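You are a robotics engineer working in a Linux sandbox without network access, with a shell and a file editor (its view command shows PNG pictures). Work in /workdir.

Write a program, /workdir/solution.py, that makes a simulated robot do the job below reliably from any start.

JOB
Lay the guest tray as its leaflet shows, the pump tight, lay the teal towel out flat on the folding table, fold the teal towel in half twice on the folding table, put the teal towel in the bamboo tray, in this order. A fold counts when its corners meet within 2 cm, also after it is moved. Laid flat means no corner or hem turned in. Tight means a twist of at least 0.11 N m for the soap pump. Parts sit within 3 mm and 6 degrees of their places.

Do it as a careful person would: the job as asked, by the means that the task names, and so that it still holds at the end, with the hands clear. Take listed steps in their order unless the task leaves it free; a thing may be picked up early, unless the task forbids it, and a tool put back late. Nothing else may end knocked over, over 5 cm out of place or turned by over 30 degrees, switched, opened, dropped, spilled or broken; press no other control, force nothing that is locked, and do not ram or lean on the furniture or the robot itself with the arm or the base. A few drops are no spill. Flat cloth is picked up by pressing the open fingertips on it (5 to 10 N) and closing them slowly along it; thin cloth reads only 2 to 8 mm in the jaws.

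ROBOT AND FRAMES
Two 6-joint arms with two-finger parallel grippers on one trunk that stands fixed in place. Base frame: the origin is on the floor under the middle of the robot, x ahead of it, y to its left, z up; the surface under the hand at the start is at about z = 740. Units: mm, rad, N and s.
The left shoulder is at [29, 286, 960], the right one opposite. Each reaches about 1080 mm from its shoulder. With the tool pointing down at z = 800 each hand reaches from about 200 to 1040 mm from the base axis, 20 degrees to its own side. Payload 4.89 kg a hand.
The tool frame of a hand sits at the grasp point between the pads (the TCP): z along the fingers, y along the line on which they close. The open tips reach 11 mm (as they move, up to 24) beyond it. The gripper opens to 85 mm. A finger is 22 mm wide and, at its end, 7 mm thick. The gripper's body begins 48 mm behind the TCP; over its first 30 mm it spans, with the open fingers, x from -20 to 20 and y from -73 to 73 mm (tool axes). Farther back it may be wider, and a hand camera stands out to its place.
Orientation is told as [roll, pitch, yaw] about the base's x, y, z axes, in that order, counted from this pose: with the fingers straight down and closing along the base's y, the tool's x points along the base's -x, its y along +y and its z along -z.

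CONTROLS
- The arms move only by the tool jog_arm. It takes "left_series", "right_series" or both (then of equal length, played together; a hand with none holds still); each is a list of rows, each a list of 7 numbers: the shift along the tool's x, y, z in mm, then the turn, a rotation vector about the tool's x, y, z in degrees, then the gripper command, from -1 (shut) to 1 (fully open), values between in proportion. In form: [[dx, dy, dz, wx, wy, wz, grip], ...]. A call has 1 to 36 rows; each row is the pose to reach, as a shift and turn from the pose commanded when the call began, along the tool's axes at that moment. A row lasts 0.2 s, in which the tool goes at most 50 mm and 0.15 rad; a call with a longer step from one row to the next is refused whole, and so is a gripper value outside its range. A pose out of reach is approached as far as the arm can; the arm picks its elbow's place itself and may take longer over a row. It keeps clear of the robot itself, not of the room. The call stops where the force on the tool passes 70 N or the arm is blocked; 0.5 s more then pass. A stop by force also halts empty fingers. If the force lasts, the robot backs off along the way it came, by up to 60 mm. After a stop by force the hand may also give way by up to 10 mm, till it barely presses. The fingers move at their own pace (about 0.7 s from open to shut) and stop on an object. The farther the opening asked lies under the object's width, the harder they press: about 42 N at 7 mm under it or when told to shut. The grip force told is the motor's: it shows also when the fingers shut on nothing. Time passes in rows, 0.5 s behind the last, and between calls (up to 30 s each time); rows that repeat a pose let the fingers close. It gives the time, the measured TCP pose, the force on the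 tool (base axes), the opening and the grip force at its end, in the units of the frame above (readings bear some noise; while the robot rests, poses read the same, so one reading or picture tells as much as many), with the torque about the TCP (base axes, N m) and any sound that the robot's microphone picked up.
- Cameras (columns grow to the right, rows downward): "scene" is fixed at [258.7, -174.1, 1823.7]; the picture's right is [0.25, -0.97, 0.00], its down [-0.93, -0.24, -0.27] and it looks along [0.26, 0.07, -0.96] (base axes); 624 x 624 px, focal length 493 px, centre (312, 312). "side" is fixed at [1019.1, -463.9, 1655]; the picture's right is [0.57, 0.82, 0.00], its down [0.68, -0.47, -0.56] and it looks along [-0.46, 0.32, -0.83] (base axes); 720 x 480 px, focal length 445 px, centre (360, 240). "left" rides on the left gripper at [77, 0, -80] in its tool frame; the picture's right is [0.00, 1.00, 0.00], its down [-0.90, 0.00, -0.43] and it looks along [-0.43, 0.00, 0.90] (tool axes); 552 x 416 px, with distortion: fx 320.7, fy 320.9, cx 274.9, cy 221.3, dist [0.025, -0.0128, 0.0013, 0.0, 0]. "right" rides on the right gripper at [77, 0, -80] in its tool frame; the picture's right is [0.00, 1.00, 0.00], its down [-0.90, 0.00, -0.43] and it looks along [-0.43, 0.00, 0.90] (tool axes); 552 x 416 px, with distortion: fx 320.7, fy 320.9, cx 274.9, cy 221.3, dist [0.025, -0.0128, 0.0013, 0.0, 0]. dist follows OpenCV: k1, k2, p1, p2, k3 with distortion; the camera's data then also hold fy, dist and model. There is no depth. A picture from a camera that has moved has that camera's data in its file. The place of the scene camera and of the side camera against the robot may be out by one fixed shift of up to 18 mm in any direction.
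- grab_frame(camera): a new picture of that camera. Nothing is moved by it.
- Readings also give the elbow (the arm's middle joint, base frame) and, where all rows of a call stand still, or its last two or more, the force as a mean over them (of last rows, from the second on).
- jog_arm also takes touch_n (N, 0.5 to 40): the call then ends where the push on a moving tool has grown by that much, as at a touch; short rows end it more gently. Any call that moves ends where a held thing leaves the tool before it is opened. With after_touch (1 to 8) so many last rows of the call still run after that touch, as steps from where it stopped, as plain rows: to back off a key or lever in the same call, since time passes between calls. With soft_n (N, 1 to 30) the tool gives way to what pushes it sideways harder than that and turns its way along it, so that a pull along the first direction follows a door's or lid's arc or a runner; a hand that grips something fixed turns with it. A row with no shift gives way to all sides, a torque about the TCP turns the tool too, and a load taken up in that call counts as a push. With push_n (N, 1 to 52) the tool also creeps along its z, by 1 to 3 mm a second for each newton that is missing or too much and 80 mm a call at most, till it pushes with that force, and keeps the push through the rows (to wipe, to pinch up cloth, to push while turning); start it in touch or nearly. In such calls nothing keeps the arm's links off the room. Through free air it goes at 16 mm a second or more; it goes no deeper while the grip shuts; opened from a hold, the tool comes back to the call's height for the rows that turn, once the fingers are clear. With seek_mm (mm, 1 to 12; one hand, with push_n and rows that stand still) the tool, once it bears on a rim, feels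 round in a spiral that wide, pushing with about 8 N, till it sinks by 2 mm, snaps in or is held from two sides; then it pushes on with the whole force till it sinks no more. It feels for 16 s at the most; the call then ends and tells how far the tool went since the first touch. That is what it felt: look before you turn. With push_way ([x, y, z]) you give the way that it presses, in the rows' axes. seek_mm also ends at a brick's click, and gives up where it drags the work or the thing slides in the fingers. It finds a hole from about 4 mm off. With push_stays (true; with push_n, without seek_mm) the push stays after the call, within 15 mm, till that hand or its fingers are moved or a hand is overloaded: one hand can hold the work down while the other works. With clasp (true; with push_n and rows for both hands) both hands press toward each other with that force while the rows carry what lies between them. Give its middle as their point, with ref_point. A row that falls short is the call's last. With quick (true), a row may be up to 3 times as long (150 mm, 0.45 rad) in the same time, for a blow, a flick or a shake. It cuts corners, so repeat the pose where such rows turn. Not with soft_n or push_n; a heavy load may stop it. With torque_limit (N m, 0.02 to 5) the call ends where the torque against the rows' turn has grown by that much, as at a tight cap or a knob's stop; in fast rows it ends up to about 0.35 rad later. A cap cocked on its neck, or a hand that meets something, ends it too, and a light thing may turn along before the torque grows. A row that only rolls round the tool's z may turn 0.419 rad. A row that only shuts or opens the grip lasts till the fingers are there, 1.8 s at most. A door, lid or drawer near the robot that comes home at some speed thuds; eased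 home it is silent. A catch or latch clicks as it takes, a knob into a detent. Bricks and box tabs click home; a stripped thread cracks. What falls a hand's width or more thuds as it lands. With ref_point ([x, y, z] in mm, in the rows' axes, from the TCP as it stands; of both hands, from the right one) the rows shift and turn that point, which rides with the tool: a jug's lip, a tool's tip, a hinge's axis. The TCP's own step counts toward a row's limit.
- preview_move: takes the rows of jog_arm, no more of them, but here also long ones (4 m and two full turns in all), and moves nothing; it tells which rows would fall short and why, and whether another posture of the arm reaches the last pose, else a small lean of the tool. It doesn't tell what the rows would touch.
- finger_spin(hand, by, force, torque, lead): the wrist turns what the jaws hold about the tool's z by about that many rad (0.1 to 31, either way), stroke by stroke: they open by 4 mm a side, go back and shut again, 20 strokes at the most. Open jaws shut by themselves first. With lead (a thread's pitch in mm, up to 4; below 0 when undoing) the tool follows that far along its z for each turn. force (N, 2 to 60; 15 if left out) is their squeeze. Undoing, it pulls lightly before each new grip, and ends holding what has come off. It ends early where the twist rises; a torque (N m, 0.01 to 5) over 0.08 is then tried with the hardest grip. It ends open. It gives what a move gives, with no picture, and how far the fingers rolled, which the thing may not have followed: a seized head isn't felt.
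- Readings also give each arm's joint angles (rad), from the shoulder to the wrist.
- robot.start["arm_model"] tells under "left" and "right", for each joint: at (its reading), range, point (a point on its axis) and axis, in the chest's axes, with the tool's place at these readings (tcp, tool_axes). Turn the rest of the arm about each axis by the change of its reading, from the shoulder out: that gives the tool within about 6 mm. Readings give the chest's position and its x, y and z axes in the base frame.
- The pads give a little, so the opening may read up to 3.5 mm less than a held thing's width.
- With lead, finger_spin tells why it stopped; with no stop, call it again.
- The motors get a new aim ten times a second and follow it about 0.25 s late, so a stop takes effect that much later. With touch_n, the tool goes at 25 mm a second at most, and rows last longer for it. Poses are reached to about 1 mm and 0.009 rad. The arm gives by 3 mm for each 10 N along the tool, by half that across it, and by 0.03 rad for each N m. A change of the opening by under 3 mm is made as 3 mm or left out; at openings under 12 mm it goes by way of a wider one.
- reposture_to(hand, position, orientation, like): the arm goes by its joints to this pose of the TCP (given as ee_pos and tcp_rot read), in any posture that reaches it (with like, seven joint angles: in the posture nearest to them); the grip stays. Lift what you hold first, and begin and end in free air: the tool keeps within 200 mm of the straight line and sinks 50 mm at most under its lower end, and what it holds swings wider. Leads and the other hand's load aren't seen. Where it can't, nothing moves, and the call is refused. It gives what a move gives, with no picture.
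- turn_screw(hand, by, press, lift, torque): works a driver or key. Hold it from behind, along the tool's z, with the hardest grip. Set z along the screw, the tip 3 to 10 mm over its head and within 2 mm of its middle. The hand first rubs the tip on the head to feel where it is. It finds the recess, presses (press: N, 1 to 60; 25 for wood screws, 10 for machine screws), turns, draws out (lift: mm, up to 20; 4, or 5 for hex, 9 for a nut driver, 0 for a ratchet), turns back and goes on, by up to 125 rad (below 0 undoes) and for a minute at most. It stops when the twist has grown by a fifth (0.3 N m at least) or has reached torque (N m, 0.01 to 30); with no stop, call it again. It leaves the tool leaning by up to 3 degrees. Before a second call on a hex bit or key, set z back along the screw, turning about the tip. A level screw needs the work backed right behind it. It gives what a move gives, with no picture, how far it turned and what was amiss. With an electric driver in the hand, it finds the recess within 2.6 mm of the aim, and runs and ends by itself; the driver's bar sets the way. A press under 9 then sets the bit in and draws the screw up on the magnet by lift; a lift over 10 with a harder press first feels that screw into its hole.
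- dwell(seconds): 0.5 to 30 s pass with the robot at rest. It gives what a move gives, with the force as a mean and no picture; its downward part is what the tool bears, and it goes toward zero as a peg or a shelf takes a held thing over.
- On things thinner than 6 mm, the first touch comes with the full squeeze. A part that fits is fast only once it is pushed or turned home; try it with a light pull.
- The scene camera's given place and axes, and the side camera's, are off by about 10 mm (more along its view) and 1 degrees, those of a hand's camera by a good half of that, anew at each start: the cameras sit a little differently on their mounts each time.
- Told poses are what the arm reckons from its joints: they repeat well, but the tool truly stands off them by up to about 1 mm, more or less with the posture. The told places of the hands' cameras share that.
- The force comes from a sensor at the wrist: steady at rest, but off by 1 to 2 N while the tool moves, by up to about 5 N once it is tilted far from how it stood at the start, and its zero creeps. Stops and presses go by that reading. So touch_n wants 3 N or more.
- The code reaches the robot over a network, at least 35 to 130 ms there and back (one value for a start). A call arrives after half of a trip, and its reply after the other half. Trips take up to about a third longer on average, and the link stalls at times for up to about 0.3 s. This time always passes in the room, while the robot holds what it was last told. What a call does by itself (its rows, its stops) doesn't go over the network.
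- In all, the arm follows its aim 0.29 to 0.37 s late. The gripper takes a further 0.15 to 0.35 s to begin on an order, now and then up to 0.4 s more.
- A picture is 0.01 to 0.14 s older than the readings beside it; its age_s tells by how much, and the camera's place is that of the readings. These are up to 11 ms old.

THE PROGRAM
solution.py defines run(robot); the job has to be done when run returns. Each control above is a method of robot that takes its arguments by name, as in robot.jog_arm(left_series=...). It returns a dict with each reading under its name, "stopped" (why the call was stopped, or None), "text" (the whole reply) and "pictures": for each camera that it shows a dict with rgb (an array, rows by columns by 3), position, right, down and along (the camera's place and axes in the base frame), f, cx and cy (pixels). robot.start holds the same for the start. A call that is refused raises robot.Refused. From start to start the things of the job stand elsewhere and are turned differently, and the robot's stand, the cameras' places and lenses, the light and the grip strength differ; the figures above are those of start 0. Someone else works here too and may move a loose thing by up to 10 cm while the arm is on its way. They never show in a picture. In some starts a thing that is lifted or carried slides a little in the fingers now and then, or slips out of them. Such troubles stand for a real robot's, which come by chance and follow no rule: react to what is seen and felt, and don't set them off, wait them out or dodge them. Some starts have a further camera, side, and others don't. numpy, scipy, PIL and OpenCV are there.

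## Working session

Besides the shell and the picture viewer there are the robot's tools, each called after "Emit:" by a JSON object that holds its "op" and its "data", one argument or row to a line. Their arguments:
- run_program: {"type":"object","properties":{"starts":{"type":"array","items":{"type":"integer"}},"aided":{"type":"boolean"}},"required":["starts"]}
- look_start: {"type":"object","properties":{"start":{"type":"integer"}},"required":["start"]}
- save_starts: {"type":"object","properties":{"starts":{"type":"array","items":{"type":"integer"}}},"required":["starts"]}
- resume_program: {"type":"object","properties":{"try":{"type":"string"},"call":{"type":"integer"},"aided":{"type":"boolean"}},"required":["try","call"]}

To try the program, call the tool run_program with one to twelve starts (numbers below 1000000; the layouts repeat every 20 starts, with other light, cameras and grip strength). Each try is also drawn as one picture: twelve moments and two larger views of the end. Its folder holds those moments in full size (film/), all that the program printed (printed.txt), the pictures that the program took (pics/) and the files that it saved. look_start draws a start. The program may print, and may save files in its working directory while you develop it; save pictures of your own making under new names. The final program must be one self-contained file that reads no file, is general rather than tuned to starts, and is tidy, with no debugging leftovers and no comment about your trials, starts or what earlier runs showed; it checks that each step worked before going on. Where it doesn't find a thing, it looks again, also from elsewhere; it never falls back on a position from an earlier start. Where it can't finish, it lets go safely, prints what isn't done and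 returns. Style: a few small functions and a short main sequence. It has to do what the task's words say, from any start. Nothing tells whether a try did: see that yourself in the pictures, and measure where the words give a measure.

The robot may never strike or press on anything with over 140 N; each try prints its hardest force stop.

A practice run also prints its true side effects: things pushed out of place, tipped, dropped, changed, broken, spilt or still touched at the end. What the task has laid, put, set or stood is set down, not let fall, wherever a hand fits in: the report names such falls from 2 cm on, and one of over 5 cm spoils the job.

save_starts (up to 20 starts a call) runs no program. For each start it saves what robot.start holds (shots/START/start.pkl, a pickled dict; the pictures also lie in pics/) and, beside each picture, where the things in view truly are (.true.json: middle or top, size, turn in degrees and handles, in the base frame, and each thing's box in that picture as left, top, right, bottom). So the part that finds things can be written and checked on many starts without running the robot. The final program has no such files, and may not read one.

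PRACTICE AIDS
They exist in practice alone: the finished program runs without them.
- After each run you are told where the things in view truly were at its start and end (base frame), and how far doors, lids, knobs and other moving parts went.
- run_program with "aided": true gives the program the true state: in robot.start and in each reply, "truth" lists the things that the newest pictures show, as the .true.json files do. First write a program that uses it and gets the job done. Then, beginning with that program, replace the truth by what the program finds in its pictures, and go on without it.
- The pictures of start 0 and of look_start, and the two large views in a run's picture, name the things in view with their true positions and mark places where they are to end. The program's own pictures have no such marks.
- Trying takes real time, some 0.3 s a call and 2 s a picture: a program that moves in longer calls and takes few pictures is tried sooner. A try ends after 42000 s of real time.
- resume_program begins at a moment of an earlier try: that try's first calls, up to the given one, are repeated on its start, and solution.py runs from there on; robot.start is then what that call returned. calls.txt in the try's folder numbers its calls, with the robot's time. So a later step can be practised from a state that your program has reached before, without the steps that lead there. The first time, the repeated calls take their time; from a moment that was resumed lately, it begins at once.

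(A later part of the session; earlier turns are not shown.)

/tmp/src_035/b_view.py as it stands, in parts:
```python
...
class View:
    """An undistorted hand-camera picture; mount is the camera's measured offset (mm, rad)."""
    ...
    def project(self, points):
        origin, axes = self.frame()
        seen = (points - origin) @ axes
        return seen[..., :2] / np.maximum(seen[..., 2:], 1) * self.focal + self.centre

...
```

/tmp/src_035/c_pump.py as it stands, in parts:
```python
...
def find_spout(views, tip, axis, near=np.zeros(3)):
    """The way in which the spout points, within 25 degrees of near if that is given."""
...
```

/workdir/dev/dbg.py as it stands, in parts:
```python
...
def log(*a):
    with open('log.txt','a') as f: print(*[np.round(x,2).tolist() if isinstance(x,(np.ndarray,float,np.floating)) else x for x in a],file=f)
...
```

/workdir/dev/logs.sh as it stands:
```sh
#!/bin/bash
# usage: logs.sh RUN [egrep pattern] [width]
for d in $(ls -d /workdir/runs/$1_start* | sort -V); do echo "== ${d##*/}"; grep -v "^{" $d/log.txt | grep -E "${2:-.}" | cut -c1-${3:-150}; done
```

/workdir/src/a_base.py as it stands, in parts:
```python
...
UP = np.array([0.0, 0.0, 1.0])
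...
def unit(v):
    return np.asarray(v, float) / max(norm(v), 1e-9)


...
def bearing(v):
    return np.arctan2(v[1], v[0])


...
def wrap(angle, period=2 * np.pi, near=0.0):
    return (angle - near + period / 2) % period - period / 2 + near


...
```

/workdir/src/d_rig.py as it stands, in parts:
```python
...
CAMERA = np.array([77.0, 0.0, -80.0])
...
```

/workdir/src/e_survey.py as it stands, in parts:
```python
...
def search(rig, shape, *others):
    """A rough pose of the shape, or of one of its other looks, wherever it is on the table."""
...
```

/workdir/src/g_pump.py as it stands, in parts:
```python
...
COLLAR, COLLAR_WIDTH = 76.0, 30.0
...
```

Emit:
{"op": "run_program", "data": {
  "starts": [200,201,202,203,204,205,206,207,208,209,210,216]
}}

```text
start 200: the program ran to its end; ended at 1341 s after 601 calls; force stops 0; side effects: none; picture: runs/040_start200/film.png
truly, at the start (base frame, mm): bamboo tray middle [556.0, -456.0, 750.0], turned -100.0 degrees; square soap bottle middle [571.0, 256.0, 788.0], turned -95.0 degrees; soap dish middle [483.0, 228.0, 757.0], turned -95.0 degrees; guest soap middle [406.0, 235.0, 755.0], turned -95.0 degrees; soap pump middle [556.0, 187.0, 801.0], turned -95.0 degrees; teal towel middle [594.0, -110.0, 764.0], its own corners [[611.0, -95.0, 743.0], [705.0, -64.0, 754.0], [593.0, -188.0, 782.0], [456.0, -43.0, 743.0]], 24% lying open; folding table top [740.0, -330.0, 740.0], turned -90.0 degrees; bamboo tray top [511.0, -448.0, 745.0], turned -100.0 degrees; soap things tray middle [488.0, 228.0, 773.0], turned -95.0 degrees; guest tray leaflet middle [886.0, -125.0, 873.0], turned -100.0 degrees
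truly, at the end (base frame, mm): bamboo tray middle [556.0, -455.0, 750.0], turned -100.0 degrees; square soap bottle middle [676.0, -415.0, 789.0], turned -102.0 degrees; soap dish middle [658.0, -516.0, 758.0], turned -100.0 degrees; guest soap middle [658.0, -515.0, 778.0], turned -100.0 degrees; soap pump middle [668.0, -413.0, 818.0], turned -108.0 degrees; teal towel middle [509.0, -458.0, 758.0], its own corners [[453.0, -369.0, 753.0], [449.0, -377.0, 748.0], [450.0, -380.0, 769.0], [456.0, -368.0, 759.0]], 26% lying open; folding table top [740.0, -330.0, 740.0], turned -90.0 degrees; bamboo tray top [511.0, -448.0, 745.0], turned -100.0 degrees
Trouble: the towel's corners do not meet
The job is done.

start 201: the program ran to its end; ended at 1484 s after 674 calls; force stops 0; side effects: none; picture: runs/040_start201/film.png
truly, at the start (base frame, mm): bamboo tray middle [641.0, -248.0, 750.0], turned -90.0 degrees; square soap bottle middle [674.0, 443.0, 788.0], turned -90.0 degrees; soap dish middle [589.0, 408.0, 757.0], turned -90.0 degrees; guest soap middle [512.0, 407.0, 755.0], turned -90.0 degrees; soap pump middle [465.0, 342.0, 769.0], turned 43.0 degrees; teal towel middle [681.0, 30.0, 764.0], its own corners [[700.0, 43.0, 743.0], [793.0, 69.0, 751.0], [671.0, -39.0, 763.0], [541.0, 83.0, 743.0]], 23% lying open; folding table top [840.0, -180.0, 740.0], turned -90.0 degrees; bamboo tray top [595.0, -248.0, 745.0], turned -90.0 degrees; soap things tray middle [594.0, 408.0, 773.0], turned -90.0 degrees
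truly, at the end (base frame, mm): bamboo tray middle [641.0, -249.0, 750.0], turned -90.0 degrees; square soap bottle middle [753.0, -189.0, 789.0], turned -92.0 degrees; soap dish middle [753.0, -292.0, 758.0], turned -90.0 degrees; guest soap middle [753.0, -292.0, 778.0], turned -91.0 degrees; soap pump middle [745.0, -187.0, 818.0], turned -110.0 degrees; teal towel middle [594.0, -260.0, 757.0], its own corners [[528.0, -189.0, 767.0], [526.0, -186.0, 748.0], [526.0, -181.0, 753.0], [526.0, -181.0, 759.0]], 25% lying open; folding table top [840.0, -180.0, 740.0], turned -90.0 degrees; bamboo tray top [595.0, -248.0, 745.0], turned -90.0 degrees
The job is done.

start 202: the program ran to its end; ended at 2981 s after 1237 calls; force stops 0; side effects: none; picture: runs/040_start202/film.png
truly, at the start (base frame, mm): bamboo tray middle [547.0, -249.0, 750.0], turned -95.0 degrees; square soap bottle middle [566.0, 396.0, 788.0], turned -83.0 degrees; soap dish middle [485.0, 351.0, 757.0], turned -83.0 degrees; guest soap middle [409.0, 342.0, 755.0], turned -83.0 degrees; soap pump middle [566.0, 325.0, 801.0], turned -83.0 degrees; teal towel middle [536.0, 60.0, 761.0], its own corners [[554.0, 64.0, 743.0], [656.0, 66.0, 754.0], [503.0, 94.0, 779.0], [408.0, 151.0, 743.0]], 24% lying open; folding table top [740.0, -230.0, 740.0], turned -90.0 degrees; bamboo tray top [501.0, -245.0, 745.0], turned -95.0 degrees; soap things tray middle [490.0, 351.0, 773.0], turned -83.0 degrees; guest tray leaflet middle [906.0, -19.0, 873.0], turned -87.0 degrees
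truly, at the end (base frame, mm): bamboo tray middle [547.0, -249.0, 750.0], turned -95.0 degrees; square soap bottle middle [663.0, -200.0, 789.0], turned -97.0 degrees; soap dish middle [654.0, -302.0, 758.0], turned -95.0 degrees; guest soap middle [655.0, -301.0, 778.0], turned -95.0 degrees; soap pump middle [655.0, -198.0, 818.0], turned -99.0 degrees; teal towel middle [501.0, -254.0, 757.0], its own corners [[442.0, -170.0, 758.0], [436.0, -180.0, 764.0], [434.0, -177.0, 748.0], [434.0, -174.0, 755.0]], 26% lying open; folding table top [740.0, -230.0, 740.0], turned -90.0 degrees; bamboo tray top [501.0, -245.0, 745.0], turned -95.0 degrees
Trouble: the fingers did not close on the thing
Trouble: the towel's corners do not meet
Trouble: the towel's corners do not meet
Trouble: the towel's corners do not meet
Trouble: the towel's corners do not meet
Trouble: the towel's corners do not meet
Trouble: the towel's corners do not meet
Trouble: the fingers did not get the cloth
The job is done.

start 203: the program ran to its end; ended at 1651 s after 823 calls; force stops 0; side effects: none; picture: runs/040_start203/film.png
truly, at the start (base frame, mm): bamboo tray middle [552.0, -538.0, 750.0], turned -103.0 degrees; square soap bottle middle [579.0, 249.0, 788.0], turned -88.0 degrees; soap dish middle [495.0, 212.0, 757.0], turned -88.0 degrees; guest soap middle [418.0, 209.0, 755.0], turned -88.0 degrees; soap pump middle [561.0, 100.0, 751.0], turned -106.0 degrees; teal towel middle [532.0, -57.0, 761.0], its own corners [[549.0, -54.0, 743.0], [646.0, -55.0, 751.0], [513.0, -11.0, 774.0], [406.0, 32.0, 743.0]], 25% lying open; folding table top [740.0, -380.0, 740.0], turned -90.0 degrees; bamboo tray top [507.0, -527.0, 745.0], turned -103.0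 degrees; soap things tray middle [500.0, 212.0, 773.0], turned -88.0 degrees; guest tray leaflet middle [938.0, -193.0, 873.0], turned -93.0 degrees
truly, at the end (base frame, mm): bamboo tray middle [553.0, -538.0, 750.0], turned -103.0 degrees; square soap bottle middle [674.0, -504.0, 789.0], turned -105.0 degrees; soap dish middle [650.0, -604.0, 758.0], turned -103.0 degrees; guest soap middle [651.0, -603.0, 778.0], turned -103.0 degrees; soap pump middle [666.0, -502.0, 818.0], turned -102.0 degrees; teal towel middle [509.0, -537.0, 758.0], its own corners [[455.0, -457.0, 748.0], [450.0, -449.0, 760.0], [443.0, -454.0, 760.0], [457.0, -458.0, 772.0]], 26% lying open; folding table top [740.0, -380.0, 740.0], turned -90.0 degrees; bamboo tray top [508.0, -527.0, 745.0], turned -103.0 degrees
Trouble: the towel's corners do not meet
Trouble: the towel's corners do not meet
The job is done.

start 204: the program ran to its end; ended at 1312 s after 541 calls; force stops 0; side effects: none; picture: runs/040_start204/film.png
truly, at the start (base frame, mm): bamboo tray middle [552.0, -265.0, 750.0], turned -95.0 degrees; square soap bottle middle [580.0, 321.0, 788.0], turned -94.0 degrees; soap dish middle [493.0, 292.0, 757.0], turned -94.0 degrees; guest soap middle [416.0, 297.0, 755.0], turned -94.0 degrees; soap pump middle [390.0, 370.0, 764.0], turned -37.0 degrees; teal towel middle [578.0, 13.0, 764.0], its own corners [[597.0, 23.0, 743.0], [695.0, 42.0, 754.0], [600.0, -65.0, 788.0], [443.0, 81.0, 743.0]], 23% lying open; folding table top [740.0, -280.0, 740.0], turned -90.0 degrees; bamboo tray top [506.0, -261.0, 745.0], turned -95.0 degrees; soap things tray middle [498.0, 292.0, 773.0], turned -94.0 degrees; guest tray leaflet middle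 [872.0, -69.0, 873.0], turned -84.0 degrees
truly, at the end (base frame, mm): bamboo tray middle [552.0, -265.0, 750.0], turned -95.0 degrees; square soap bottle middle [667.0, -215.0, 789.0], turned -97.0 degrees; soap dish middle [659.0, -316.0, 758.0], turned -95.0 degrees; guest soap middle [658.0, -316.0, 778.0], turned -95.0 degrees; soap pump middle [659.0, -213.0, 818.0], turned -100.0 degrees; teal towel middle [506.0, -271.0, 759.0], its own corners [[439.0, -189.0, 748.0], [451.0, -188.0, 758.0], [444.0, -195.0, 762.0], [450.0, -197.0, 770.0]], 25% lying open; folding table top [740.0, -280.0, 740.0], turned -90.0 degrees; bamboo tray top [506.0, -261.0, 745.0], turned -95.0 degrees
Trouble: the towel's corners do not meet
Trouble: the towel's corners do not meet
The job is done.

start 205: the program ran to its end; ended at 1170 s after 560 calls; force stops 0; side effects: none; picture: runs/040_start205/film.png
truly, at the start (base frame, mm): bamboo tray middle [512.0, -409.0, 750.0], turned -72.0 degrees; square soap bottle middle [516.0, 247.0, 788.0], turned -89.0 degrees; soap dish middle [432.0, 211.0, 757.0], turned -89.0 degrees; guest soap middle [355.0, 209.0, 755.0], turned -89.0 degrees; soap pump middle [440.0, 295.0, 752.0], turned -165.0 degrees; teal towel middle [503.0, -156.0, 763.0], its own corners [[525.0, -144.0, 743.0], [618.0, -119.0, 754.0], [506.0, -240.0, 768.0], [369.0, -94.0, 743.0]], 24% lying open; folding table top [690.0, -380.0, 740.0], turned -90.0 degrees; bamboo tray top [469.0, -423.0, 745.0], turned -72.0 degrees; soap things tray middle [437.0, 211.0, 773.0], turned -89.0 degrees; guest tray leaflet middle [879.0, -168.0, 873.0], turned -81.0 degrees
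truly, at the end (base frame, mm): bamboo tray middle [513.0, -409.0, 750.0], turned -72.0 degrees; square soap bottle middle [600.0, -319.0, 789.0], turned -74.0 degrees; soap dish middle [631.0, -416.0, 758.0], turned -72.0 degrees; guest soap middle [630.0, -415.0, 778.0], turned -72.0 degrees; soap pump middle [592.0, -321.0, 818.0], turned -71.0 degrees; teal towel middle [472.0, -430.0, 757.0], its own corners [[385.0, -389.0, 768.0], [384.0, -375.0, 760.0], [380.0, -377.0, 754.0], [386.0, -381.0, 748.0]], 26% lying open; folding table top [690.0, -380.0, 740.0], turned -90.0 degrees; bamboo tray top [469.0, -424.0, 745.0], turned -72.0 degrees
The job is done.

start 206: the program ran to its end; ended at 2285 s after 1041 calls; force stops 0; side effects: none; picture: runs/040_start206/film.png
truly, at the start (base frame, mm): bamboo tray middle [458.0, -281.0, 750.0], turned -67.0 degrees; square soap bottle middle [471.0, 373.0, 788.0], turned -90.0 degrees; soap dish middle [386.0, 338.0, 757.0], turned -90.0 degrees; guest soap middle [309.0, 337.0, 755.0], turned -90.0 degrees; soap pump middle [463.0, 303.0, 801.0], turned -90.0 degrees; teal towel middle [455.0, 84.0, 761.0], its own corners [[472.0, 89.0, 743.0], [575.0, 89.0, 754.0], [423.0, 119.0, 780.0], [326.0, 177.0, 743.0]], 24% lying open; folding table top [640.0, -230.0, 740.0], turned -90.0 degrees; bamboo tray top [416.0, -299.0, 745.0], turned -67.0 degrees; guest tray leaflet middle [772.0, -28.0, 873.0], turned -91.0 degrees; soap things tray middle [391.0, 338.0, 773.0], turned -90.0 degrees
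truly, at the end (base frame, mm): bamboo tray middle [453.0, -279.0, 750.0], turned -67.0 degrees; square soap bottle middle [532.0, -180.0, 789.0], turned -69.0 degrees; soap dish middle [571.0, -275.0, 758.0], turned -66.0 degrees; guest soap middle [571.0, -275.0, 778.0], turned -66.0 degrees; soap pump middle [523.0, -182.0, 818.0], turned -82.0 degrees; teal towel middle [420.0, -306.0, 758.0], its own corners [[328.0, -258.0, 758.0], [332.0, -254.0, 754.0], [330.0, -261.0, 748.0], [335.0, -263.0, 765.0]], 25% lying open; folding table top [640.0, -230.0, 740.0], turned -90.0 degrees; bamboo tray top [411.0, -297.0, 745.0], turned -67.0 degrees
Trouble: the towel's corners do not meet
Trouble: the towel's corners do not meet
Trouble: stopped in row 5 (right hand): the held thing left the tool; the commanded pose is now the measured one
The job is done.

start 207: the program ran to its end; ended at 2109 s after 840 calls; force stops 0; side effects: none; picture: runs/040_start207/film.png
truly, at the start (base frame, mm): bamboo tray middle [614.0, -280.0, 750.0], turned -68.0 degrees; square soap bottle middle [618.0, 335.0, 788.0], turned -89.0 degrees; soap dish middle [534.0, 298.0, 757.0], turned -89.0 degrees; guest soap middle [457.0, 296.0, 755.0], turned -89.0 degrees; soap pump middle [612.0, 265.0, 801.0], turned -89.0 degrees; teal towel middle [600.0, 35.0, 762.0], its own corners [[620.0, 43.0, 743.0], [718.0, 52.0, 752.0], [549.0, 69.0, 784.0], [472.0, 116.0, 743.0]], 23% lying open; folding table top [790.0, -280.0, 740.0], turned -90.0 degrees; bamboo tray top [572.0, -297.0, 745.0], turned -68.0 degrees; soap things tray middle [539.0, 298.0, 773.0], turned -89.0 degrees
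truly, at the end (base frame, mm): bamboo tray middle [614.0, -280.0, 750.0], turned -68.0 degrees; square soap bottle middle [695.0, -183.0, 789.0], turned -70.0 degrees; soap dish middle [733.0, -278.0, 758.0], turned -68.0 degrees; guest soap middle [733.0, -278.0, 778.0], turned -68.0 degrees; soap pump middle [687.0, -186.0, 818.0], turned -72.0 degrees; teal towel middle [577.0, -305.0, 758.0], its own corners [[484.0, -265.0, 748.0], [488.0, -268.0, 771.0], [485.0, -257.0, 761.0], [482.0, -265.0, 755.0]], 26% lying open; folding table top [790.0, -280.0, 740.0], turned -90.0 degrees; bamboo tray top [571.0, -297.0, 745.0], turned -68.0 degrees
Trouble: the towel's corners do not meet
Trouble: the towel's corners do not meet
Trouble: the towel's corners do not meet
Trouble: stopped in row 10 (left hand): the held thing left the tool; the commanded pose is now the measured one
Trouble: the towel's corners do not meet
The job is done.

start 208: the program ran to its end; ended at 635 s after 298 calls; force stops 0; side effects: none; picture: runs/040_start208/film.png
truly, at the start (base frame, mm): bamboo tray middle [500.0, -418.0, 750.0], turned -87.0 degrees; square soap bottle middle [523.0, 293.0, 788.0], turned -90.0 degrees; soap dish middle [439.0, 257.0, 757.0], turned -90.0 degrees; guest soap middle [362.0, 257.0, 755.0], turned -90.0 degrees; soap pump middle [515.0, 223.0, 801.0], turned -90.0 degrees; teal towel middle [531.0, -85.0, 763.0], its own corners [[549.0, -71.0, 743.0], [642.0, -44.0, 753.0], [559.0, -158.0, 787.0], [394.0, -13.0, 743.0]], 23% lying open; folding table top [690.0, -330.0, 740.0], turned -90.0 degrees; bamboo tray top [454.0, -420.0, 745.0], turned -87.0 degrees; soap things tray middle [444.0, 257.0, 773.0], turned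 -90.0 degrees; guest tray leaflet middle [855.0, -139.0, 873.0], turned -99.0 degrees
truly, at the end (base frame, mm): bamboo tray middle [501.0, -417.0, 750.0], turned -87.0 degrees; square soap bottle middle [609.0, -351.0, 789.0], turned -89.0 degrees; soap dish middle [615.0, -453.0, 758.0], turned -87.0 degrees; guest soap middle [616.0, -453.0, 778.0], turned -87.0 degrees; soap pump middle [600.0, -352.0, 818.0], turned -88.0 degrees; teal towel middle [457.0, -427.0, 757.0], its own corners [[387.0, -362.0, 768.0], [387.0, -351.0, 759.0], [382.0, -355.0, 755.0], [380.0, -359.0, 748.0]], 26% lying open; folding table top [690.0, -330.0, 740.0], turned -90.0 degrees; bamboo tray top [455.0, -419.0, 745.0], turned -87.0 degrees
The job is done.

start 209: the program ran to its end; ended at 1232 s after 565 calls; force stops 0; side effects: none; picture: runs/040_start209/film.png
truly, at the start (base frame, mm): bamboo tray middle [488.0, -331.0, 750.0], turned -79.0 degrees; square soap bottle middle [525.0, 402.0, 788.0], turned -93.0 degrees; soap dish middle [439.0, 372.0, 757.0], turned -93.0 degrees; guest soap middle [362.0, 375.0, 755.0], turned -93.0 degrees; soap pump middle [496.0, 294.0, 771.0], turned -126.0 degrees; teal towel middle [495.0, 67.0, 762.0], its own corners [[514.0, 72.0, 743.0], [614.0, 75.0, 754.0], [448.0, 101.0, 784.0], [375.0, 160.0, 743.0]], 23% lying open; folding table top [690.0, -230.0, 740.0], turned -90.0 degrees; bamboo tray top [443.0, -339.0, 745.0], turned -79.0 degrees; soap things tray middle [444.0, 371.0, 773.0], turned -93.0 degrees; guest tray leaflet middle [846.0, -35.0, 873.0], turned -86.0 degrees
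truly, at the end (base frame, mm): bamboo tray middle [488.0, -330.0, 750.0], turned -79.0 degrees; square soap bottle middle [586.0, -251.0, 789.0], turned -81.0 degrees; soap dish middle [605.0, -351.0, 758.0], turned -79.0 degrees; guest soap middle [604.0, -350.0, 778.0], turned -79.0 degrees; soap pump middle [577.0, -252.0, 818.0], turned -83.0 degrees; teal towel middle [449.0, -347.0, 757.0], its own corners [[376.0, -271.0, 760.0], [381.0, -283.0, 766.0], [373.0, -278.0, 748.0], [370.0, -277.0, 756.0]], 27% lying open; folding table top [690.0, -230.0, 740.0], turned -90.0 degrees; bamboo tray top [443.0, -339.0, 745.0], turned -79.0 degrees
Trouble: stopped in row 11 (right hand): the held thing left the tool; the commanded pose is now the measured one
Trouble: the dish is not seen well enough to be gripped
Trouble: stopped in row 4 (right hand): the held thing left the tool; the commanded pose is now the measured one
Trouble: the towel's corners do not meet
Trouble: the fingers did not get the cloth
The job is done.

start 210: the program ran to its end; ended at 703 s after 335 calls; force stops 0; side effects: none; picture: runs/040_start210/film.png
truly, at the start (base frame, mm): bamboo tray middle [568.0, -358.0, 750.0], turned -83.0 degrees; square soap bottle middle [572.0, 416.0, 788.0], turned -91.0 degrees; soap dish middle [486.0, 383.0, 757.0], turned -91.0 degrees; guest soap middle [409.0, 384.0, 755.0], turned -91.0 degrees; soap pump middle [358.0, 326.0, 768.0], turned 60.0 degrees; teal towel middle [575.0, 21.0, 761.0], its own corners [[593.0, 26.0, 743.0], [689.0, 51.0, 754.0], [540.0, 47.0, 778.0], [436.0, 93.0, 743.0]], 25% lying open; folding table top [740.0, -230.0, 740.0], turned -90.0 degrees; bamboo tray top [522.0, -363.0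, 745.0], turned -83.0 degrees; soap things tray middle [491.0, 382.0, 773.0], turned -91.0 degrees
truly, at the end (base frame, mm): bamboo tray middle [568.0, -357.0, 750.0], turned -83.0 degrees; square soap bottle middle [670.0, -284.0, 789.0], turned -85.0 degrees; soap dish middle [683.0, -384.0, 758.0], turned -83.0 degrees; guest soap middle [683.0, -384.0, 778.0], turned -83.0 degrees; soap pump middle [662.0, -284.0, 818.0], turned -86.0 degrees; teal towel middle [521.0, -371.0, 758.0], its own corners [[440.0, -313.0, 760.0], [441.0, -313.0, 755.0], [438.0, -305.0, 750.0], [445.0, -315.0, 767.0]], 25% lying open; folding table top [740.0, -230.0, 740.0], turned -90.0 degrees; bamboo tray top [522.0, -363.0, 745.0], turned -83.0 degrees
The job is done.

start 216: the program ran to its end; ended at 793 s after 365 calls; force stops 0; side effects: none; picture: runs/040_start216/film.png
truly, at the start (base frame, mm): bamboo tray middle [517.0, -446.0, 750.0], turned -74.0 degrees; square soap bottle middle [520.0, 291.0, 788.0], turned -93.0 degrees; soap dish middle [434.0, 260.0, 757.0], turned -93.0 degrees; guest soap middle [357.0, 263.0, 755.0], turned -93.0 degrees; soap pump middle [367.0, 316.0, 770.0], turned -70.0 degrees; teal towel middle [491.0, 14.0, 761.0], its own corners [[510.0, 18.0, 742.0], [611.0, 30.0, 755.0], [455.0, 44.0, 780.0], [359.0, 92.0, 743.0]], 24% lying open; folding table top [690.0, -280.0, 740.0], turned -90.0 degrees; bamboo tray top [473.0, -459.0, 745.0], turned -74.0 degrees; guest tray leaflet middle [871.0, -71.0, 873.0], turned -89.0 degrees; soap things tray middle [439.0, 260.0, 773.0], turned -93.0 degrees
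truly, at the end (base frame, mm): bamboo tray middle [518.0, -448.0, 750.0], turned -74.0 degrees; square soap bottle middle [609.0, -360.0, 789.0], turned -76.0 degrees; soap dish middle [637.0, -458.0, 758.0], turned -74.0 degrees; guest soap middle [638.0, -457.0, 778.0], turned -74.0 degrees; soap pump middle [601.0, -362.0, 818.0], turned -78.0 degrees; teal towel middle [480.0, -467.0, 758.0], its own corners [[400.0, -406.0, 763.0], [395.0, -410.0, 760.0], [395.0, -410.0, 748.0], [402.0, -414.0, 767.0]], 25% lying open; folding table top [690.0, -280.0, 740.0], turned -90.0 degrees; bamboo tray top [474.0, -460.0, 745.0], turned -74.0 degrees
The job is done.
```

```bash
cd /workdir; ls runs/040_start201 | head -20; dev/logs.sh 040 "on bottle|dropped|done|trouble" 110 | grep -v "corners do not" | awk '/^==/{print; next} {print}' | grep -v "done the\|done finding" | cut -c1-100
```

```text
calls.txt
film
film.png
log.txt
pics
printed.txt
solution.py
== 040_start200
 178.9 dropped
 276.9 on bottle [1.12, -0.11, 27.0] 9.0 0.55
 391.6 dropped
 493.6 on bottle [0.49, 0.58, 27.0] -10.03 0.54
 594.3 dropped
 703.2 on bottle [0.73, 0.8, 27.0] -3.05 0.52
== 040_start201
 243.8 dropped
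 347.5 on bottle [0.53, -0.53, 27.0] 12.3 0.55
 500.2 dropped
 601.8 on bottle [0.94, -0.05, 27.0] 5.28 0.54
 716.2 dropped
 812.3 on bottle [0.35, 0.96, 27.0] -16.58 0.57
 923.9 dropped
1030.5 on bottle [1.14, -0.0, 27.0] -16.63 0.58
== 040_start202
 187.1 dropped
 289.0 on bottle [1.41, -0.14, 27.0] 5.54 0.55
 391.8 dropped
 489.5 on bottle [1.63, -0.42, 27.0] -3.45 0.56
 575.2 trouble lay_part Trouble('the fingers did not close on the thing') 
2782.8 trouble fold_and_stow Trouble('the fingers did not get the cloth') 
== 040_start203
 523.4 dropped
 639.7 on bottle [0.45, 0.35, 27.0] -141.22 0.62
 777.1 dropped
 878.9 on bottle [0.56, 0.34, 27.0] 4.72 0.58
== 040_start204
 213.3 dropped
 305.9 on bottle [0.24, 0.81, 27.0] -0.9 0.52
== 040_start205
 277.9 dropped
 381.5 on bottle [0.72, 0.63, 27.0] 9.09 0.51
 513.7 dropped
 617.5 on bottle [0.85, -0.78, 27.0] -5.92 0.54
 717.0 dropped
 811.7 on bottle [0.27, -0.75, 27.0] 1.15 0.52
== 040_start206
 333.6 dropped
 448.8 on bottle [-0.1, 0.23, 27.0] 12.84 0.52
 603.8 dropped
 707.8 on bottle [0.39, -0.01, 27.0] -22.14 0.46
 841.6 dropped
 942.0 on bottle [0.01, 0.48, 27.0] 8.88 0.51
1075.6 dropped
1183.0 on bottle [-0.7, 1.1, 27.0] -13.05 0.48
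2096.4 trouble fold_and_stow Trouble('stopped in row 5 (right hand): the held thing left the tool; t
== 040_start207
 191.9 dropped
 302.6 on bottle [1.48, 0.38, 27.0] 6.77 0.52
 410.8 dropped
 514.8 on bottle [1.48, 0.17, 27.0] -1.23 0.54
1451.6 trouble fold_and_stow Trouble('stopped in row 10 (left hand): the held thing left the tool; t
== 040_start208
 159.7 dropped
 264.5 on bottle [0.08, -0.61, 27.0] -1.18 0.56
== 040_start209
 219.5 dropped
 320.2 on bottle [0.07, 0.68, 27.0] -1.02 0.54
 348.6 trouble lay_part Trouble('stopped in row 11 (right hand): the held thing left the tool; the c
 445.9 trouble lay_part Trouble('the dish is not seen well enough to be gripped') 
 553.5 trouble lay_part Trouble('stopped in row 4 (right hand): the held thing left the tool; the co
1028.9 trouble fold_and_stow Trouble('the fingers did not get the cloth') 
== 040_start210
 232.0 dropped
 334.5 on bottle [0.25, 0.41, 27.0] -2.29 0.51
== 040_start216
 314.6 dropped
 421.8 on bottle [1.08, -0.34, 27.0] -1.92 0.51
```

```bash
cd /workdir; for s in 201 206; do echo == $s; grep -E "on bottle|dropped|tap|stroke|drop |twist|torque" runs/040_start$s/log.txt | cut -c1-130 | awk '/tap/{t=t" "$NF; next} {if(t){print "   taps",t; t=""}; print}' | grep -v "twist\|torque"; done
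```

```text
== 201
 237.3 drop 0 0 False [0.36, 0.16, 40.2]
   taps  6.5 2.7
 243.8 dropped
 247.3 stroke 94.88 [-0.24, 0.46, 1.0] 0.05 False
 263.3 stroke 274.33 [-0.14, 0.36, -2.0] 0.04 False
 284.5 stroke 454.64 [-0.34, -0.14, -1.6] 0.04 False
 304.1 stroke 634.49 [0.06, 0.36, -1.8] 0.03 False
 326.4 stroke 727.71 [-0.24, 0.46, -1.5] 0.19 True
 347.5 on bottle [0.53, -0.53, 27.0] 12.3 0.55
 359.3 stroke -57.47 [0.37, 0.85, -4.9] -0.02 False
 379.4 stroke -236.29 [-0.63, 0.75, 1.1] -0.02 False
 400.6 stroke -416.02 [0.17, 0.85, 1.2] -0.03 False
 418.1 stroke -596.51 [-0.53, 1.15, 0.8] -0.03 False
 439.8 stroke -775.78 [0.07, 0.45, -0.8] 0.01 False
 460.7 stroke -956.55 [0.07, 0.45, 0.4] -0.01 False
 479.9 stroke -1061.98 [0.37, 0.05, -1.4] 0.01 False
   taps  3.4 -0.4
 500.2 dropped
 503.5 stroke 84.74 [-0.33, 0.55, -2.2] 0.03 False
 519.3 stroke 265.11 [-0.33, 0.55, -1.3] 0.03 False
 539.8 stroke 445.19 [-0.23, 0.45, -1.4] 0.04 False
 555.6 stroke 625.33 [-0.13, 0.65, -1.1] 0.03 False
 580.1 stroke 726.97 [-0.83, 0.55, -1.1] 0.2 True
 601.8 on bottle [0.94, -0.05, 27.0] 5.28 0.54
 613.6 stroke -63.31 [0.16, 0.35, -4.5] -0.03 False
 631.9 stroke -243.34 [-0.54, 0.35, 0.6] -0.02 False
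 652.9 stroke -422.73 [0.06, 0.05, 1.4] -0.03 False
 673.9 stroke -602.52 [-0.54, 0.45, 1.6] -0.03 False
 689.9 stroke -708.92 [-0.34, 0.25, 0.4] -0.04 False
   taps  5.3 5.1 1.5
 716.2 dropped
 719.5 stroke 85.83 [-0.24, 0.15, -0.2] 0.03 False
 737.3 stroke 266.43 [-0.34, 0.35, -2.4] 0.03 False
 754.9 stroke 446.28 [-0.04, -0.15, -2.1] 0.04 False
 772.2 stroke 626.24 [-0.24, -0.25, -2.0] 0.04 False
 790.8 stroke 718.83 [0.06, 0.25, -1.4] 0.2 True
 812.3 on bottle [0.35, 0.96, 27.0] -16.58 0.57
 830.3 stroke -84.91 [-0.13, 1.1, -5.3] -0.03 False
 848.9 stroke -264.99 [0.07, 0.5, 1.2] -0.03 False
 870.3 stroke -445.13 [-0.33, 0.7, 0.7] -0.03 False
 888.5 stroke -624.64 [-0.03, 0.5, 1.7] -0.03 False
 907.5 stroke -730.69 [-0.03, 0.5, 0.6] -0.01 False
   taps  5.2 1.8
 923.9 dropped
 927.2 stroke 86.06 [-0.43, 0.3, -0.3] 0.06 False
 944.4 stroke 265.51 [-0.23, 0.3, -1.9] 0.02 False
 966.0 stroke 446.22 [-0.03, 0.8, -0.6] 0.03 False
 987.8 stroke 626.64 [0.07, 0.1, -1.4] 0.03 False
1008.9 stroke 716.66 [-0.83, 0.1, -0.4] 0.19 True
1030.5 on bottle [1.14, -0.0, 27.0] -16.63 0.58
== 206
 181.3 drop 0 0 False [-0.48, 0.22, 39.7]
   taps  4.0 4.2 4.0 4.0 3.9 4.0 3.9 3.9 4.0 3.7 4.1 4.0 3.8 4.0 3.7 3.8 3.6 3.8 3.9 3.5 3.9 3.8 3.7 3.9 3.9 3.8 3.8 3.7 0.1
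 333.6 dropped
 337.5 stroke 109.26 [0.32, 1.72, -2.0] 0.05 False
 359.2 stroke 289.06 [-0.28, 0.72, -1.1] 0.03 False
 381.1 stroke 469.77 [0.32, 0.12, -0.7] 0.03 False
 399.1 stroke 649.56 [0.02, 0.62, -1.4] 0.03 False
 420.7 stroke 722.33 [0.32, 0.62, -0.8] 0.18 True
 448.8 on bottle [-0.1, 0.23, 27.0] 12.84 0.52
 464.5 stroke -57.3 [0.37, 0.37, -5.0] -0.04 False
 485.2 stroke -211.31 [0.77, 0.17, 2.1] -0.03 False
 507.8 stroke -391.73 [0.27, 0.77, 1.8] -0.04 False
 529.5 stroke -571.81 [0.07, 0.47, 1.4] -0.06 False
 551.2 stroke -751.61 [0.37, -0.23, -0.8] 0.0 False
 567.4 stroke -931.8 [-0.03, 0.57, 0.1] -0.05 False
 583.8 stroke -1061.81 [0.27, 0.27, -2.9] -0.01 False
   taps  1.6 -2.1
 603.8 dropped
 607.8 stroke 109.61 [0.77, 0.47, -4.3] 0.01 False
 626.5 stroke 288.6 [-0.33, 0.77, -1.2] 0.02 False
 647.5 stroke 469.25 [0.57, 0.37, -1.1] 0.02 False
 668.8 stroke 649.05 [0.07, 0.37, -2.0] 0.0 False
 685.5 stroke 715.97 [0.17, 0.67, -0.7] 0.17 True
 707.8 on bottle [0.39, -0.01, 27.0] -22.14 0.46
 723.4 stroke -66.75 [0.22, 0.45, -5.7] -0.05 False
 740.9 stroke -246.83 [0.22, 0.75, 1.1] -0.04 False
 762.1 stroke -426.45 [0.62, 0.95, 1.9] -0.03 False
 781.9 stroke -607.05 [0.82, 0.35, 1.2] -0.03 False
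 801.6 stroke -736.65 [0.92, 0.65, 0.6] -0.01 False
   taps  5.1 5.2 5.0 4.9 5.0 1.3
 841.6 dropped
 845.5 stroke 109.32 [0.22, -0.15, -0.5] 0.02 False
 866.3 stroke 289.63 [0.42, 0.55, -1.1] 0.02 False
 882.5 stroke 469.54 [0.22, 0.55, -1.3] 0.02 False
 900.1 stroke 648.93 [-0.38, 0.15, -2.1] 0.01 False
 919.6 stroke 726.63 [-0.68, 0.85, -1.0] 0.16 True
 942.0 on bottle [0.01, 0.48, 27.0] 8.88 0.51
 954.6 stroke -57.58 [0.5, 0.09, -5.5] -0.03 False
 972.4 stroke -216.06 [0.2, 0.49, 1.5] -0.03 False
 994.6 stroke -396.2 [0.7, 0.99, 0.6] -0.04 False
1015.2 stroke -575.82 [0.2, 0.49, 2.1] -0.04 False
1035.7 stroke -705.02 [-0.1, 0.69, 1.3] -0.01 False
   taps  6.1 6.0 6.0 6.0 2.2
1075.6 dropped
1079.6 stroke 109.61 [-0.3, 0.09, 0.3] 0.03 False
1098.4 stroke 289.29 [0.5, 0.89, -1.7] 0.02 False
1120.0 stroke 468.97 [0.3, 0.09, -2.0] 0.02 False
1142.2 stroke 649.33 [0.3, -0.31, -1.7] 0.03 False
1160.9 stroke 713.5 [-0.1, 0.49, -0.9] 0.18 True
1183.0 on bottle [-0.7, 1.1, 27.0] -13.05 0.48
```

```bash
cd /workdir; for d in $(ls -d runs/039_start* | sort -V | head -12); do echo "== ${d##*/}"; grep -E "on bottle|dropped|stroke|pump " $d/log.txt | awk '/ stroke /{a=$3; next} /dropped/{a="DROP"; next} /on bottle/{print s; print "   measured", $(NF-1); s=""; next} /pump/{for(i=1;i<=NF;i++) if($i=="yaw"){y=$(i+1)}; s=s" "a":"y}' ; done | cut -c1-260
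```

```text
== 039_start122
 DROP:0.0 81.3:-81.0 261.21:100.0 441.41:-82.0 621.26:99.0 712.76:9.0
   measured 6.27
 -66.86:96.0 -247.0:-84.0 -426.62:97.0 -606.65:-83.0 -707.83:18.0 DROP:-6.0 80.73:-85.0 261.15:93.0 440.95:-85.0 621.43:94.0 717.06:0.0
   measured -4.7
== 039_start132
 DROP:-1.0 109.61:-109.0 289.86:71.0 469.65:-109.0 649.56:71.0 718.26:4.0
   measured 6.11
 -57.41:81.0 -217.9:-118.0 -397.4:61.0 -578.0:-119.0 -708.35:11.0 DROP:-11.0 110.29:-120.0 290.38:60.0 470.57:-120.0 650.77:60.0 714.99:-4.0
   measured -1.89
== 039_start141
 DROP:-2.0 87.89:-88.0 267.97:92.0 447.59:-88.0 627.5:91.0 716.88:4.0
   measured 3.78
== 039_start145
 DROP:-6.0 128.51:-133.0 308.6:47.0 488.27:-132.0 668.3:48.0 717.06:1.0
   measured 0.22
== 039_start146
 DROP:-2.0 108.98:-110.0 288.77:71.0 468.74:-109.0 648.87:72.0 725.48:3.0
   measured 4.54
== 039_start149
 : DROP:-14.0 98.61:-112.0 278.23:67.0 458.54:-113.0 637.99:67.0 714.48:-6.0
   measured -6.58
 -63.71:78.0 -243.97:-102.0 -422.9:77.0 -602.87:-104.0 -720.78:14.0 DROP:-13.0 96.31:-107.0 275.71:73.0 456.19:-106.0 635.98:74.0 714.88:-4.0
   measured -5.5
 -62.97:79.0 -242.7:-101.0 -422.44:78.0 -602.29:-102.0 -719.35:15.0 DROP:-8.0 95.97:-102.0 276.39:78.0 456.7:-103.0 636.44:77.0 713.85:1.0
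   measured 0.47
== 039_start150
 DROP:-16.0 104.79:-119.0 285.39:61.0 465.53:-120.0 645.61:61.0 715.11:-8.0
   measured -8.12
 -68.07:80.0 -248.43:-100.0 -428.46:80.0 -608.82:-100.0 -722.5:14.0 DROP:-10.0 93.39:-99.0 272.73:80.0 452.92:-100.0 632.55:82.0 714.94:0.0
   measured -1.13
== 039_start153
 DROP:-3.0 105.94:-107.0 286.19:73.0 466.56:-108.0 646.24:73.0 719.52:4.0
   measured 1.12
== 039_start154
 DROP:28.0 121.12:-93.0 301.38:89.0 481.4:-87.0 661.14:95.0 840.82:-85.0 1019.12:97.0 1025.31:93.0
   measured 94.71
 -57.07:163.0 -171.43:-83.0 -351.11:97.0 -531.13:-82.0 -710.81:97.0 -891.12:-81.0 -979.41:8.0 DROP:-16.0 67.78:-82.0 247.06:99.0 427.08:-81.0 607.39:98.0 714.65:-8.0
   measured -10.29
 -97.0:110.0 -276.68:-71.0 -456.93:110.0 -636.5:-70.0 -724.73:18.0 DROP:-5.0 67.84:-71.0 247.58:109.0 427.31:-70.0 607.11:110.0 715.51:2.0
   measured 1.74
== 039_start155
 DROP:-15.0 57.52:-72.0 215.49:124.0 396.43:-59.0 576.17:120.0 707.26:-7.0
   measured -7.92
 -60.96:60.0 -240.64:-120.0 -420.32:59.0 -600.69:-120.0 -722.1:1.0 DROP:-23.0 100.67:-123.0 280.92:59.0 461.06:-122.0 641.08:60.0 719.58:-18.0
   measured -21.82
 -74.6:76.0 -254.85:-104.0 -435.22:76.0 -615.01:-105.0 -736.37:16.0 DROP:-7.0 101.01:-107.0 281.04:75.0 461.06:-105.0 640.97:76.0 717.4:-1.0
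   measured 0.18
== 039_start156
 : : DROP:-1.0 118.95:-120.0 298.17:61.0 478.31:-119.0 658.1:62.0 714.76:6.0
   measured 7.6
 -57.52:84.0 -223.74:-110.0 -403.65:70.0 -583.56:-112.0 -706.69:11.0 DROP:-13.0 103.25:-113.0 282.81:66.0 463.01:-114.0 642.97:68.0 718.83:-7.0
   measured -7.44
 -58.21:72.0 -238.92:-108.0 -418.43:72.0 -598.45:-108.0 -721.64:15.0 DROP:-8.0 102.5:-108.0 282.41:72.0 462.84:-110.0 642.11:71.0 716.88:-3.0
   measured -3.57
== 039_start159
 DROP:1.0 112.01:-109.0 291.98:71.0 471.95:-109.0 652.37:69.0 715.05:9.0
   measured 8.45
 -57.52:87.0 -236.46:-95.0 -416.14:85.0 -596.45:-95.0 -706.0:14.0 DROP:-10.0 88.52:-97.0 269.0:83.0 448.97:-97.0 628.36:83.0 718.89:-6.0
   measured -15.65
 -80.39:94.0 -260.52:-85.0 -440.38:95.0 -620.28:-86.0 -730.12:25.0 DROP:2.0 88.69:-86.0 268.6:95.0 448.28:-84.0 628.36:96.0 724.39:8.0
   measured 6.38
 -58.21:87.0 -238.52:-93.0 -418.72:87.0 -598.97:-93.0 -708.06:16.0 DROP:-8.0 88.87:-96.0 268.95:84.0 449.03:-96.0 628.71:85.0 717.0:-2.0
   measured -3.66
```

```bash
cd /workdir; ls runs/039_start159/pics | wc -l; ls runs/039_start159/pics | sed -n 1,12p; grep -n "grab_frame" runs/039_start159/calls.txt | sed -n 30,60p | cut -c1-120; grep -E "dropped" runs/039_start159/log.txt
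```

```text
218
000_left.json
000_left.png
000_right.json
000_right.png
000_scene.json
000_scene.png
000_side.json
000_side.png
002_left.json
002_left.png
003_right.json
003_right.png
96:96 232.4 s grab_frame
98:98 237.4 s grab_frame
101:101 252.2 s grab_frame
103:103 256.4 s grab_frame
106:106 266.8 s grab_frame
133:133 333.5 s grab_frame
141:141 340.5 s grab_frame
149:149 347.7 s grab_frame
157:157 355.2 s grab_frame
158:158 355.3 s grab_frame
160:160 359.4 s grab_frame
165:165 375.9 s grab_frame
170:170 392.5 s grab_frame
175:175 408.5 s grab_frame
182:182 423.7 s grab_frame
186:186 429.1 s grab_frame
188:188 433.3 s grab_frame
190:190 437.5 s grab_frame
192:192 440.6 s grab_frame
194:194 445.6 s grab_frame
203:203 460.9 s grab_frame
208:208 476.9 s grab_frame
218:218 497.7 s grab_frame
228:228 518.6 s grab_frame
234:234 533.7 s grab_frame
239:239 542.7 s grab_frame
242:242 545.4 s grab_frame
246:246 549.3 s grab_frame
247:247 549.4 s grab_frame
249:249 552.7 s grab_frame
259:259 573.3 s grab_frame
 355.1 dropped
 549.3 dropped
 761.0 dropped
 966.7 dropped
```

```bash
cd /workdir; ls runs/039_start159/pics | grep -E "^(157|158|160|246|247)"; cat > /tmp/m1.py <<'EOF'
import glob,re,json,cv2,numpy as np
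ims=[]
for d in sorted(glob.glob('runs/039_start*')):
    calls=[l.split() for l in open(d+'/calls.txt') if l[0].isdigit()]
    ts=[float(l.split()[0]) for l in open(d+'/log.txt') if 'dropped' in l]
    for t in ts[:1]:
        c=[c for c in calls if c[3]=='grab_frame' and 0<=float(c[1])-t<0.6]
        for k in c[:1]:
            f=glob.glob(d+'/pics/%03d_*.png'%int(k[0]))
            if f: ims.append(cv2.imread(f[0])[150:416,126:426]); print(f[0])
ims=ims[:12]+[ims[0]*0]*(12-len(ims))
cv2.imwrite('view/inhand.png',np.vstack([np.hstack(ims[i:i+4]) for i in (0,4,8)]))
EOF
python3 /tmp/m1.py
```

```text
246_right.json
246_right.png
runs/039_start153/pics/228_right.png
```

View /workdir/view/inhand.png

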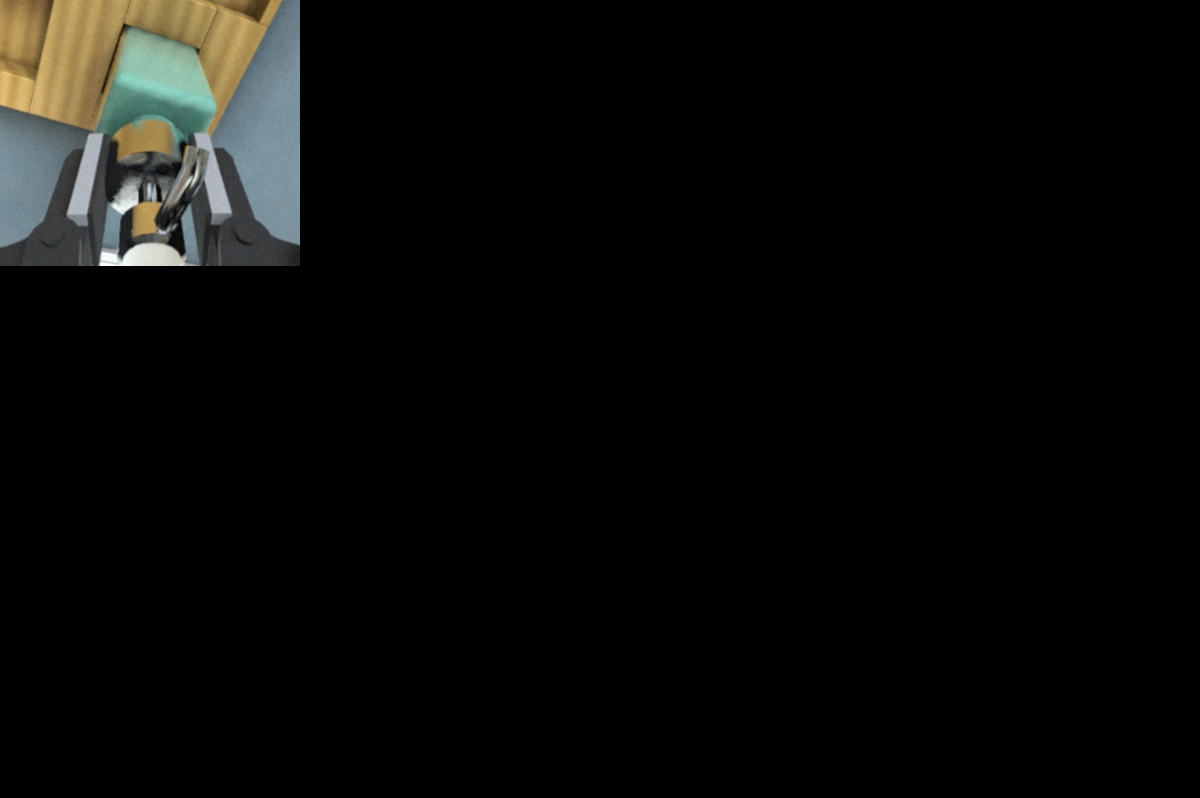

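```bash
cd /workdir; cat runs/039_start159/pics/246_right.json | head -c 900; echo; ls runs/039_start159/pics | grep png | tr '\n' ' ' | head -c 1500; echo; cat dev/e10.py; sed -n 244,247p runs/039_start159/calls.txt
```

```text
{"position": [656.1, -221.9, 936.1], "right": [-0.9996, -0.0295, -0.0043], "down": [-0.0285, 0.9026, 0.4297], "along": [-0.0088, 0.4296, -0.903], "f": 320.7, "cx": 274.9, "cy": 221.3, "fy": 320.9, "dist": [0.025, -0.0128, 0.0013, 0.0, 0], "model": "radial", "age_s": 0.024}
000_left.png 000_right.png 000_scene.png 000_side.png 002_left.png 003_right.png 006_left.png 007_right.png 011_right.png 013_right.png 016_right.png 018_right.png 021_right.png 025_left.png 027_left.png 030_left.png 032_left.png 035_left.png 039_right.png 041_right.png 045_left.png 048_left.png 076_right.png 079_right.png 081_right.png 084_right.png 087_left.png 090_left.png 092_left.png 095_left.png 099_left.png 101_left.png 120_right.png 122_right.png 124_right.png 128_left.png 130_left.png 134_left.png 165_right.png 173_right.png 181_right.png 190_right.png 191_right.png 193_right.png 199_right.png 204_right.png 210_right.png 218_right.png 222_right.png 224_right.png 226_right.png 228_right.png 231_right.png 240_right.png 246_right.png 257_right.png 267_right.png 274_right.png 279_right.png 282_right.png 286_right.png 287_right.png 289_right.png 300_right.png 311_right.png 316_right.png 330_right.png 334_right.png 336_right.png 338_right.png 340_right.png 342_right.png 349_right.png 355_right.png 366_right.png 376_right.png 383_right.png 388_right.png 394_right.png 398_right.png 399_right.png 401_right.png 412_right.png 422_right.png 429_right.png 438_right.png 442_right.png 444_right.png 446_right.png 448_right.png 451_right.png 462_right.png 469_right.png 476_right.png 483_right.png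 493_right.png 501_right.png 504_right.png 505_right.png 507_right.png 513_right.png 523_right.png 534_right.png 546_right.png 550_right.png 552_right.png 554_right.png 557_right.png 559_righ

def attempt(rig, tries, recover, step, *arguments):
    for _ in range(tries):
        try:
            step(rig, *arguments); return True
        except Exception as trouble:
            note("trouble", step.__name__, repr(trouble), __import__("traceback").format_exc() if not isinstance(trouble, Trouble) else "")
            with suppress(Trouble, rig.robot.Refused): recover(rig)
    return False
_jog=Rig.jog
def jog(s,**a):
    try: return _jog(s,**a)
    finally:
        t=s.state['text']
        if 'short' in t: k=t.index('short'); note('SHORT',[h for h in HANDS if h+'_series' in a],[len(a[x]) for x in a if 'series' in x],s.position('left'),s.position('right'),t[max(0,k-80):k+200].replace('\n',' '),[f.name for f in __import__('traceback').extract_stack()[-7:-1]])
Rig.jog=jog
_n2=note
def note(*a):
    _n2(*a)
    if a[0]=='tap':
        rig=RIG[0]; h=min(HANDS,key=lambda h:rig.position(h)[2]); truth(rig,h); t=TRUTH['soap pump']; b=TRUTH['square soap bottle']
        log('       at',np.round(np.array(t['centre'][:2])+8.5*heading(np.radians(t['yaw']+90))-b['centre'][:2],1),t['tilt'],t['foot_top_z'][0])
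def run(robot):
    rig=Rig(robot)
    ways = [(carrier,), (carrier,), (carrier, True), (nearer_hand,), (carrier, False, 20), (nearer_hand, True, 20)]
    attempt(rig,3,free_hands,survey)
    attempt(rig,5,free_hands,lay_part,BOTTLE_PART,cycle(ways))
    note('result pump',attempt(rig,3,free_hands,mount_pump))
    if rig.places['soap'][0]<330: attempt(rig,3,free_hands,lift_part,SOAP_PART)
    for hand in HANDS: rig.park(hand)
244 547.4 s jog_arm
245 549.3 s jog_arm
246 549.3 s grab_frame
247 549.4 s grab_frame
```

```bash
cd /workdir; cat > dev/t_held.py <<'EOF'
import glob,re,json,cv2,sys,pickle,numpy as np
src=''.join(open(f).read() for f in sorted(glob.glob('/workdir/src/*.py')))
exec(src)
def load():
    out=[]
    for d in sorted(glob.glob('runs/039_start*')):
        L=open(d+'/log.txt').read().split('\n')
        mount=np.array(eval(re.search(r'calibration right \S+ (\[.*\])','\n'.join(L)).group(1)))/[1,1,1,1e3,1e3,1e3]
        tray=eval(re.findall(r'tray (\[.*?\])','\n'.join(L))[-1])
        lines=[(L[i-1],l) for i,l in enumerate(L) if l.startswith('       at') or l.startswith('       pump')]
        pics=[]
        for f in sorted(glob.glob(d+'/pics/*_right.json')):
            j=json.load(open(f))
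            if j['position'][2]<965 and abs(j['along'][2]+0.903)<0.01: pics.append((f,j))
        if len(pics)!=len(lines): print(d,len(pics),len(lines)); 
        for (f,j),(p,l) in zip(pics[::-1],lines[::-1]):
            if 'pump' in l and 'yaw' in l:
                j['rgb']=cv2.imread(f[:-4]+'png')[...,::-1]
                out.append((f,j,mount,tray[3],float(l.split('yaw')[1].split()[0]),p))
    return out
D=load(); print(len(D)); pickle.dump(D,open('/tmp/held.pkl','wb'))
EOF
python3 dev/t_held.py
```

```text
runs/039_start122 14 22
runs/039_start132 15 23
runs/039_start146 0 18
212
```

```bash
cd /workdir; cat > dev/t_held2.py <<'EOF'
import glob,cv2,sys,pickle,numpy as np
exec(''.join(open(f).read() for f in sorted(glob.glob('/workdir/src/*.py'))))
D=pickle.load(open('/tmp/held.pkl','rb')); ims=[]; E=[]
def held(v,tcp,ax):
    return find_spout([v],tcp+COLLAR*ax[:,2],-ax[:,2],ax[:,0])
if len(sys.argv)>1: exec(open(sys.argv[1]).read())
for f,j,mount,tray,yaw,p in D:
    if '146' in f or '122/' in f or '132/' in f: continue
    v=View(j,mount,shut=True); v.clear[:]=True
    z=np.array(j['along'])*0.903-0.43*np.array(j['down']); z=unit(z); y=np.array(j['right']); x=np.cross(y,z); ax=np.c_[x,y,z]
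    tcp=np.array(j['position'])-ax@CAMERA
    true=tray+np.pi+np.radians(yaw-1); rel=wrap(true-bearing(x))
    if abs(rel)>0.45: continue
    s=held(v,tcp,ax); e=np.degrees(wrap(bearing(s)-true)); E.append(e)
    print(f[9:-5],p.split()[1],'rel %.0f err %.1f'%(np.degrees(rel),e),'z %.1f'%tcp[2])
    im=np.uint8(v.rgb[...,::-1]).copy()
    for r in (10,28):
        q=v.project(tcp+UP*12.5+r*s); cv2.circle(im,tuple(int(a) for a in q),2,(0,0,255),-1)
    ims.append(im[240:416,200:350])
E=np.array(E); print(len(E),np.median(E),E.std())
ims=(ims+[ims[0]*0]*32)[:32]
cv2.imwrite('view/inhand.png',np.vstack([np.hstack(ims[i:i+8]) for i in (0,8,16,24)]))
EOF
python3 dev/t_held2.py | cut -c1-70 | column -c 200
```

```text
bash: column: command not found
```

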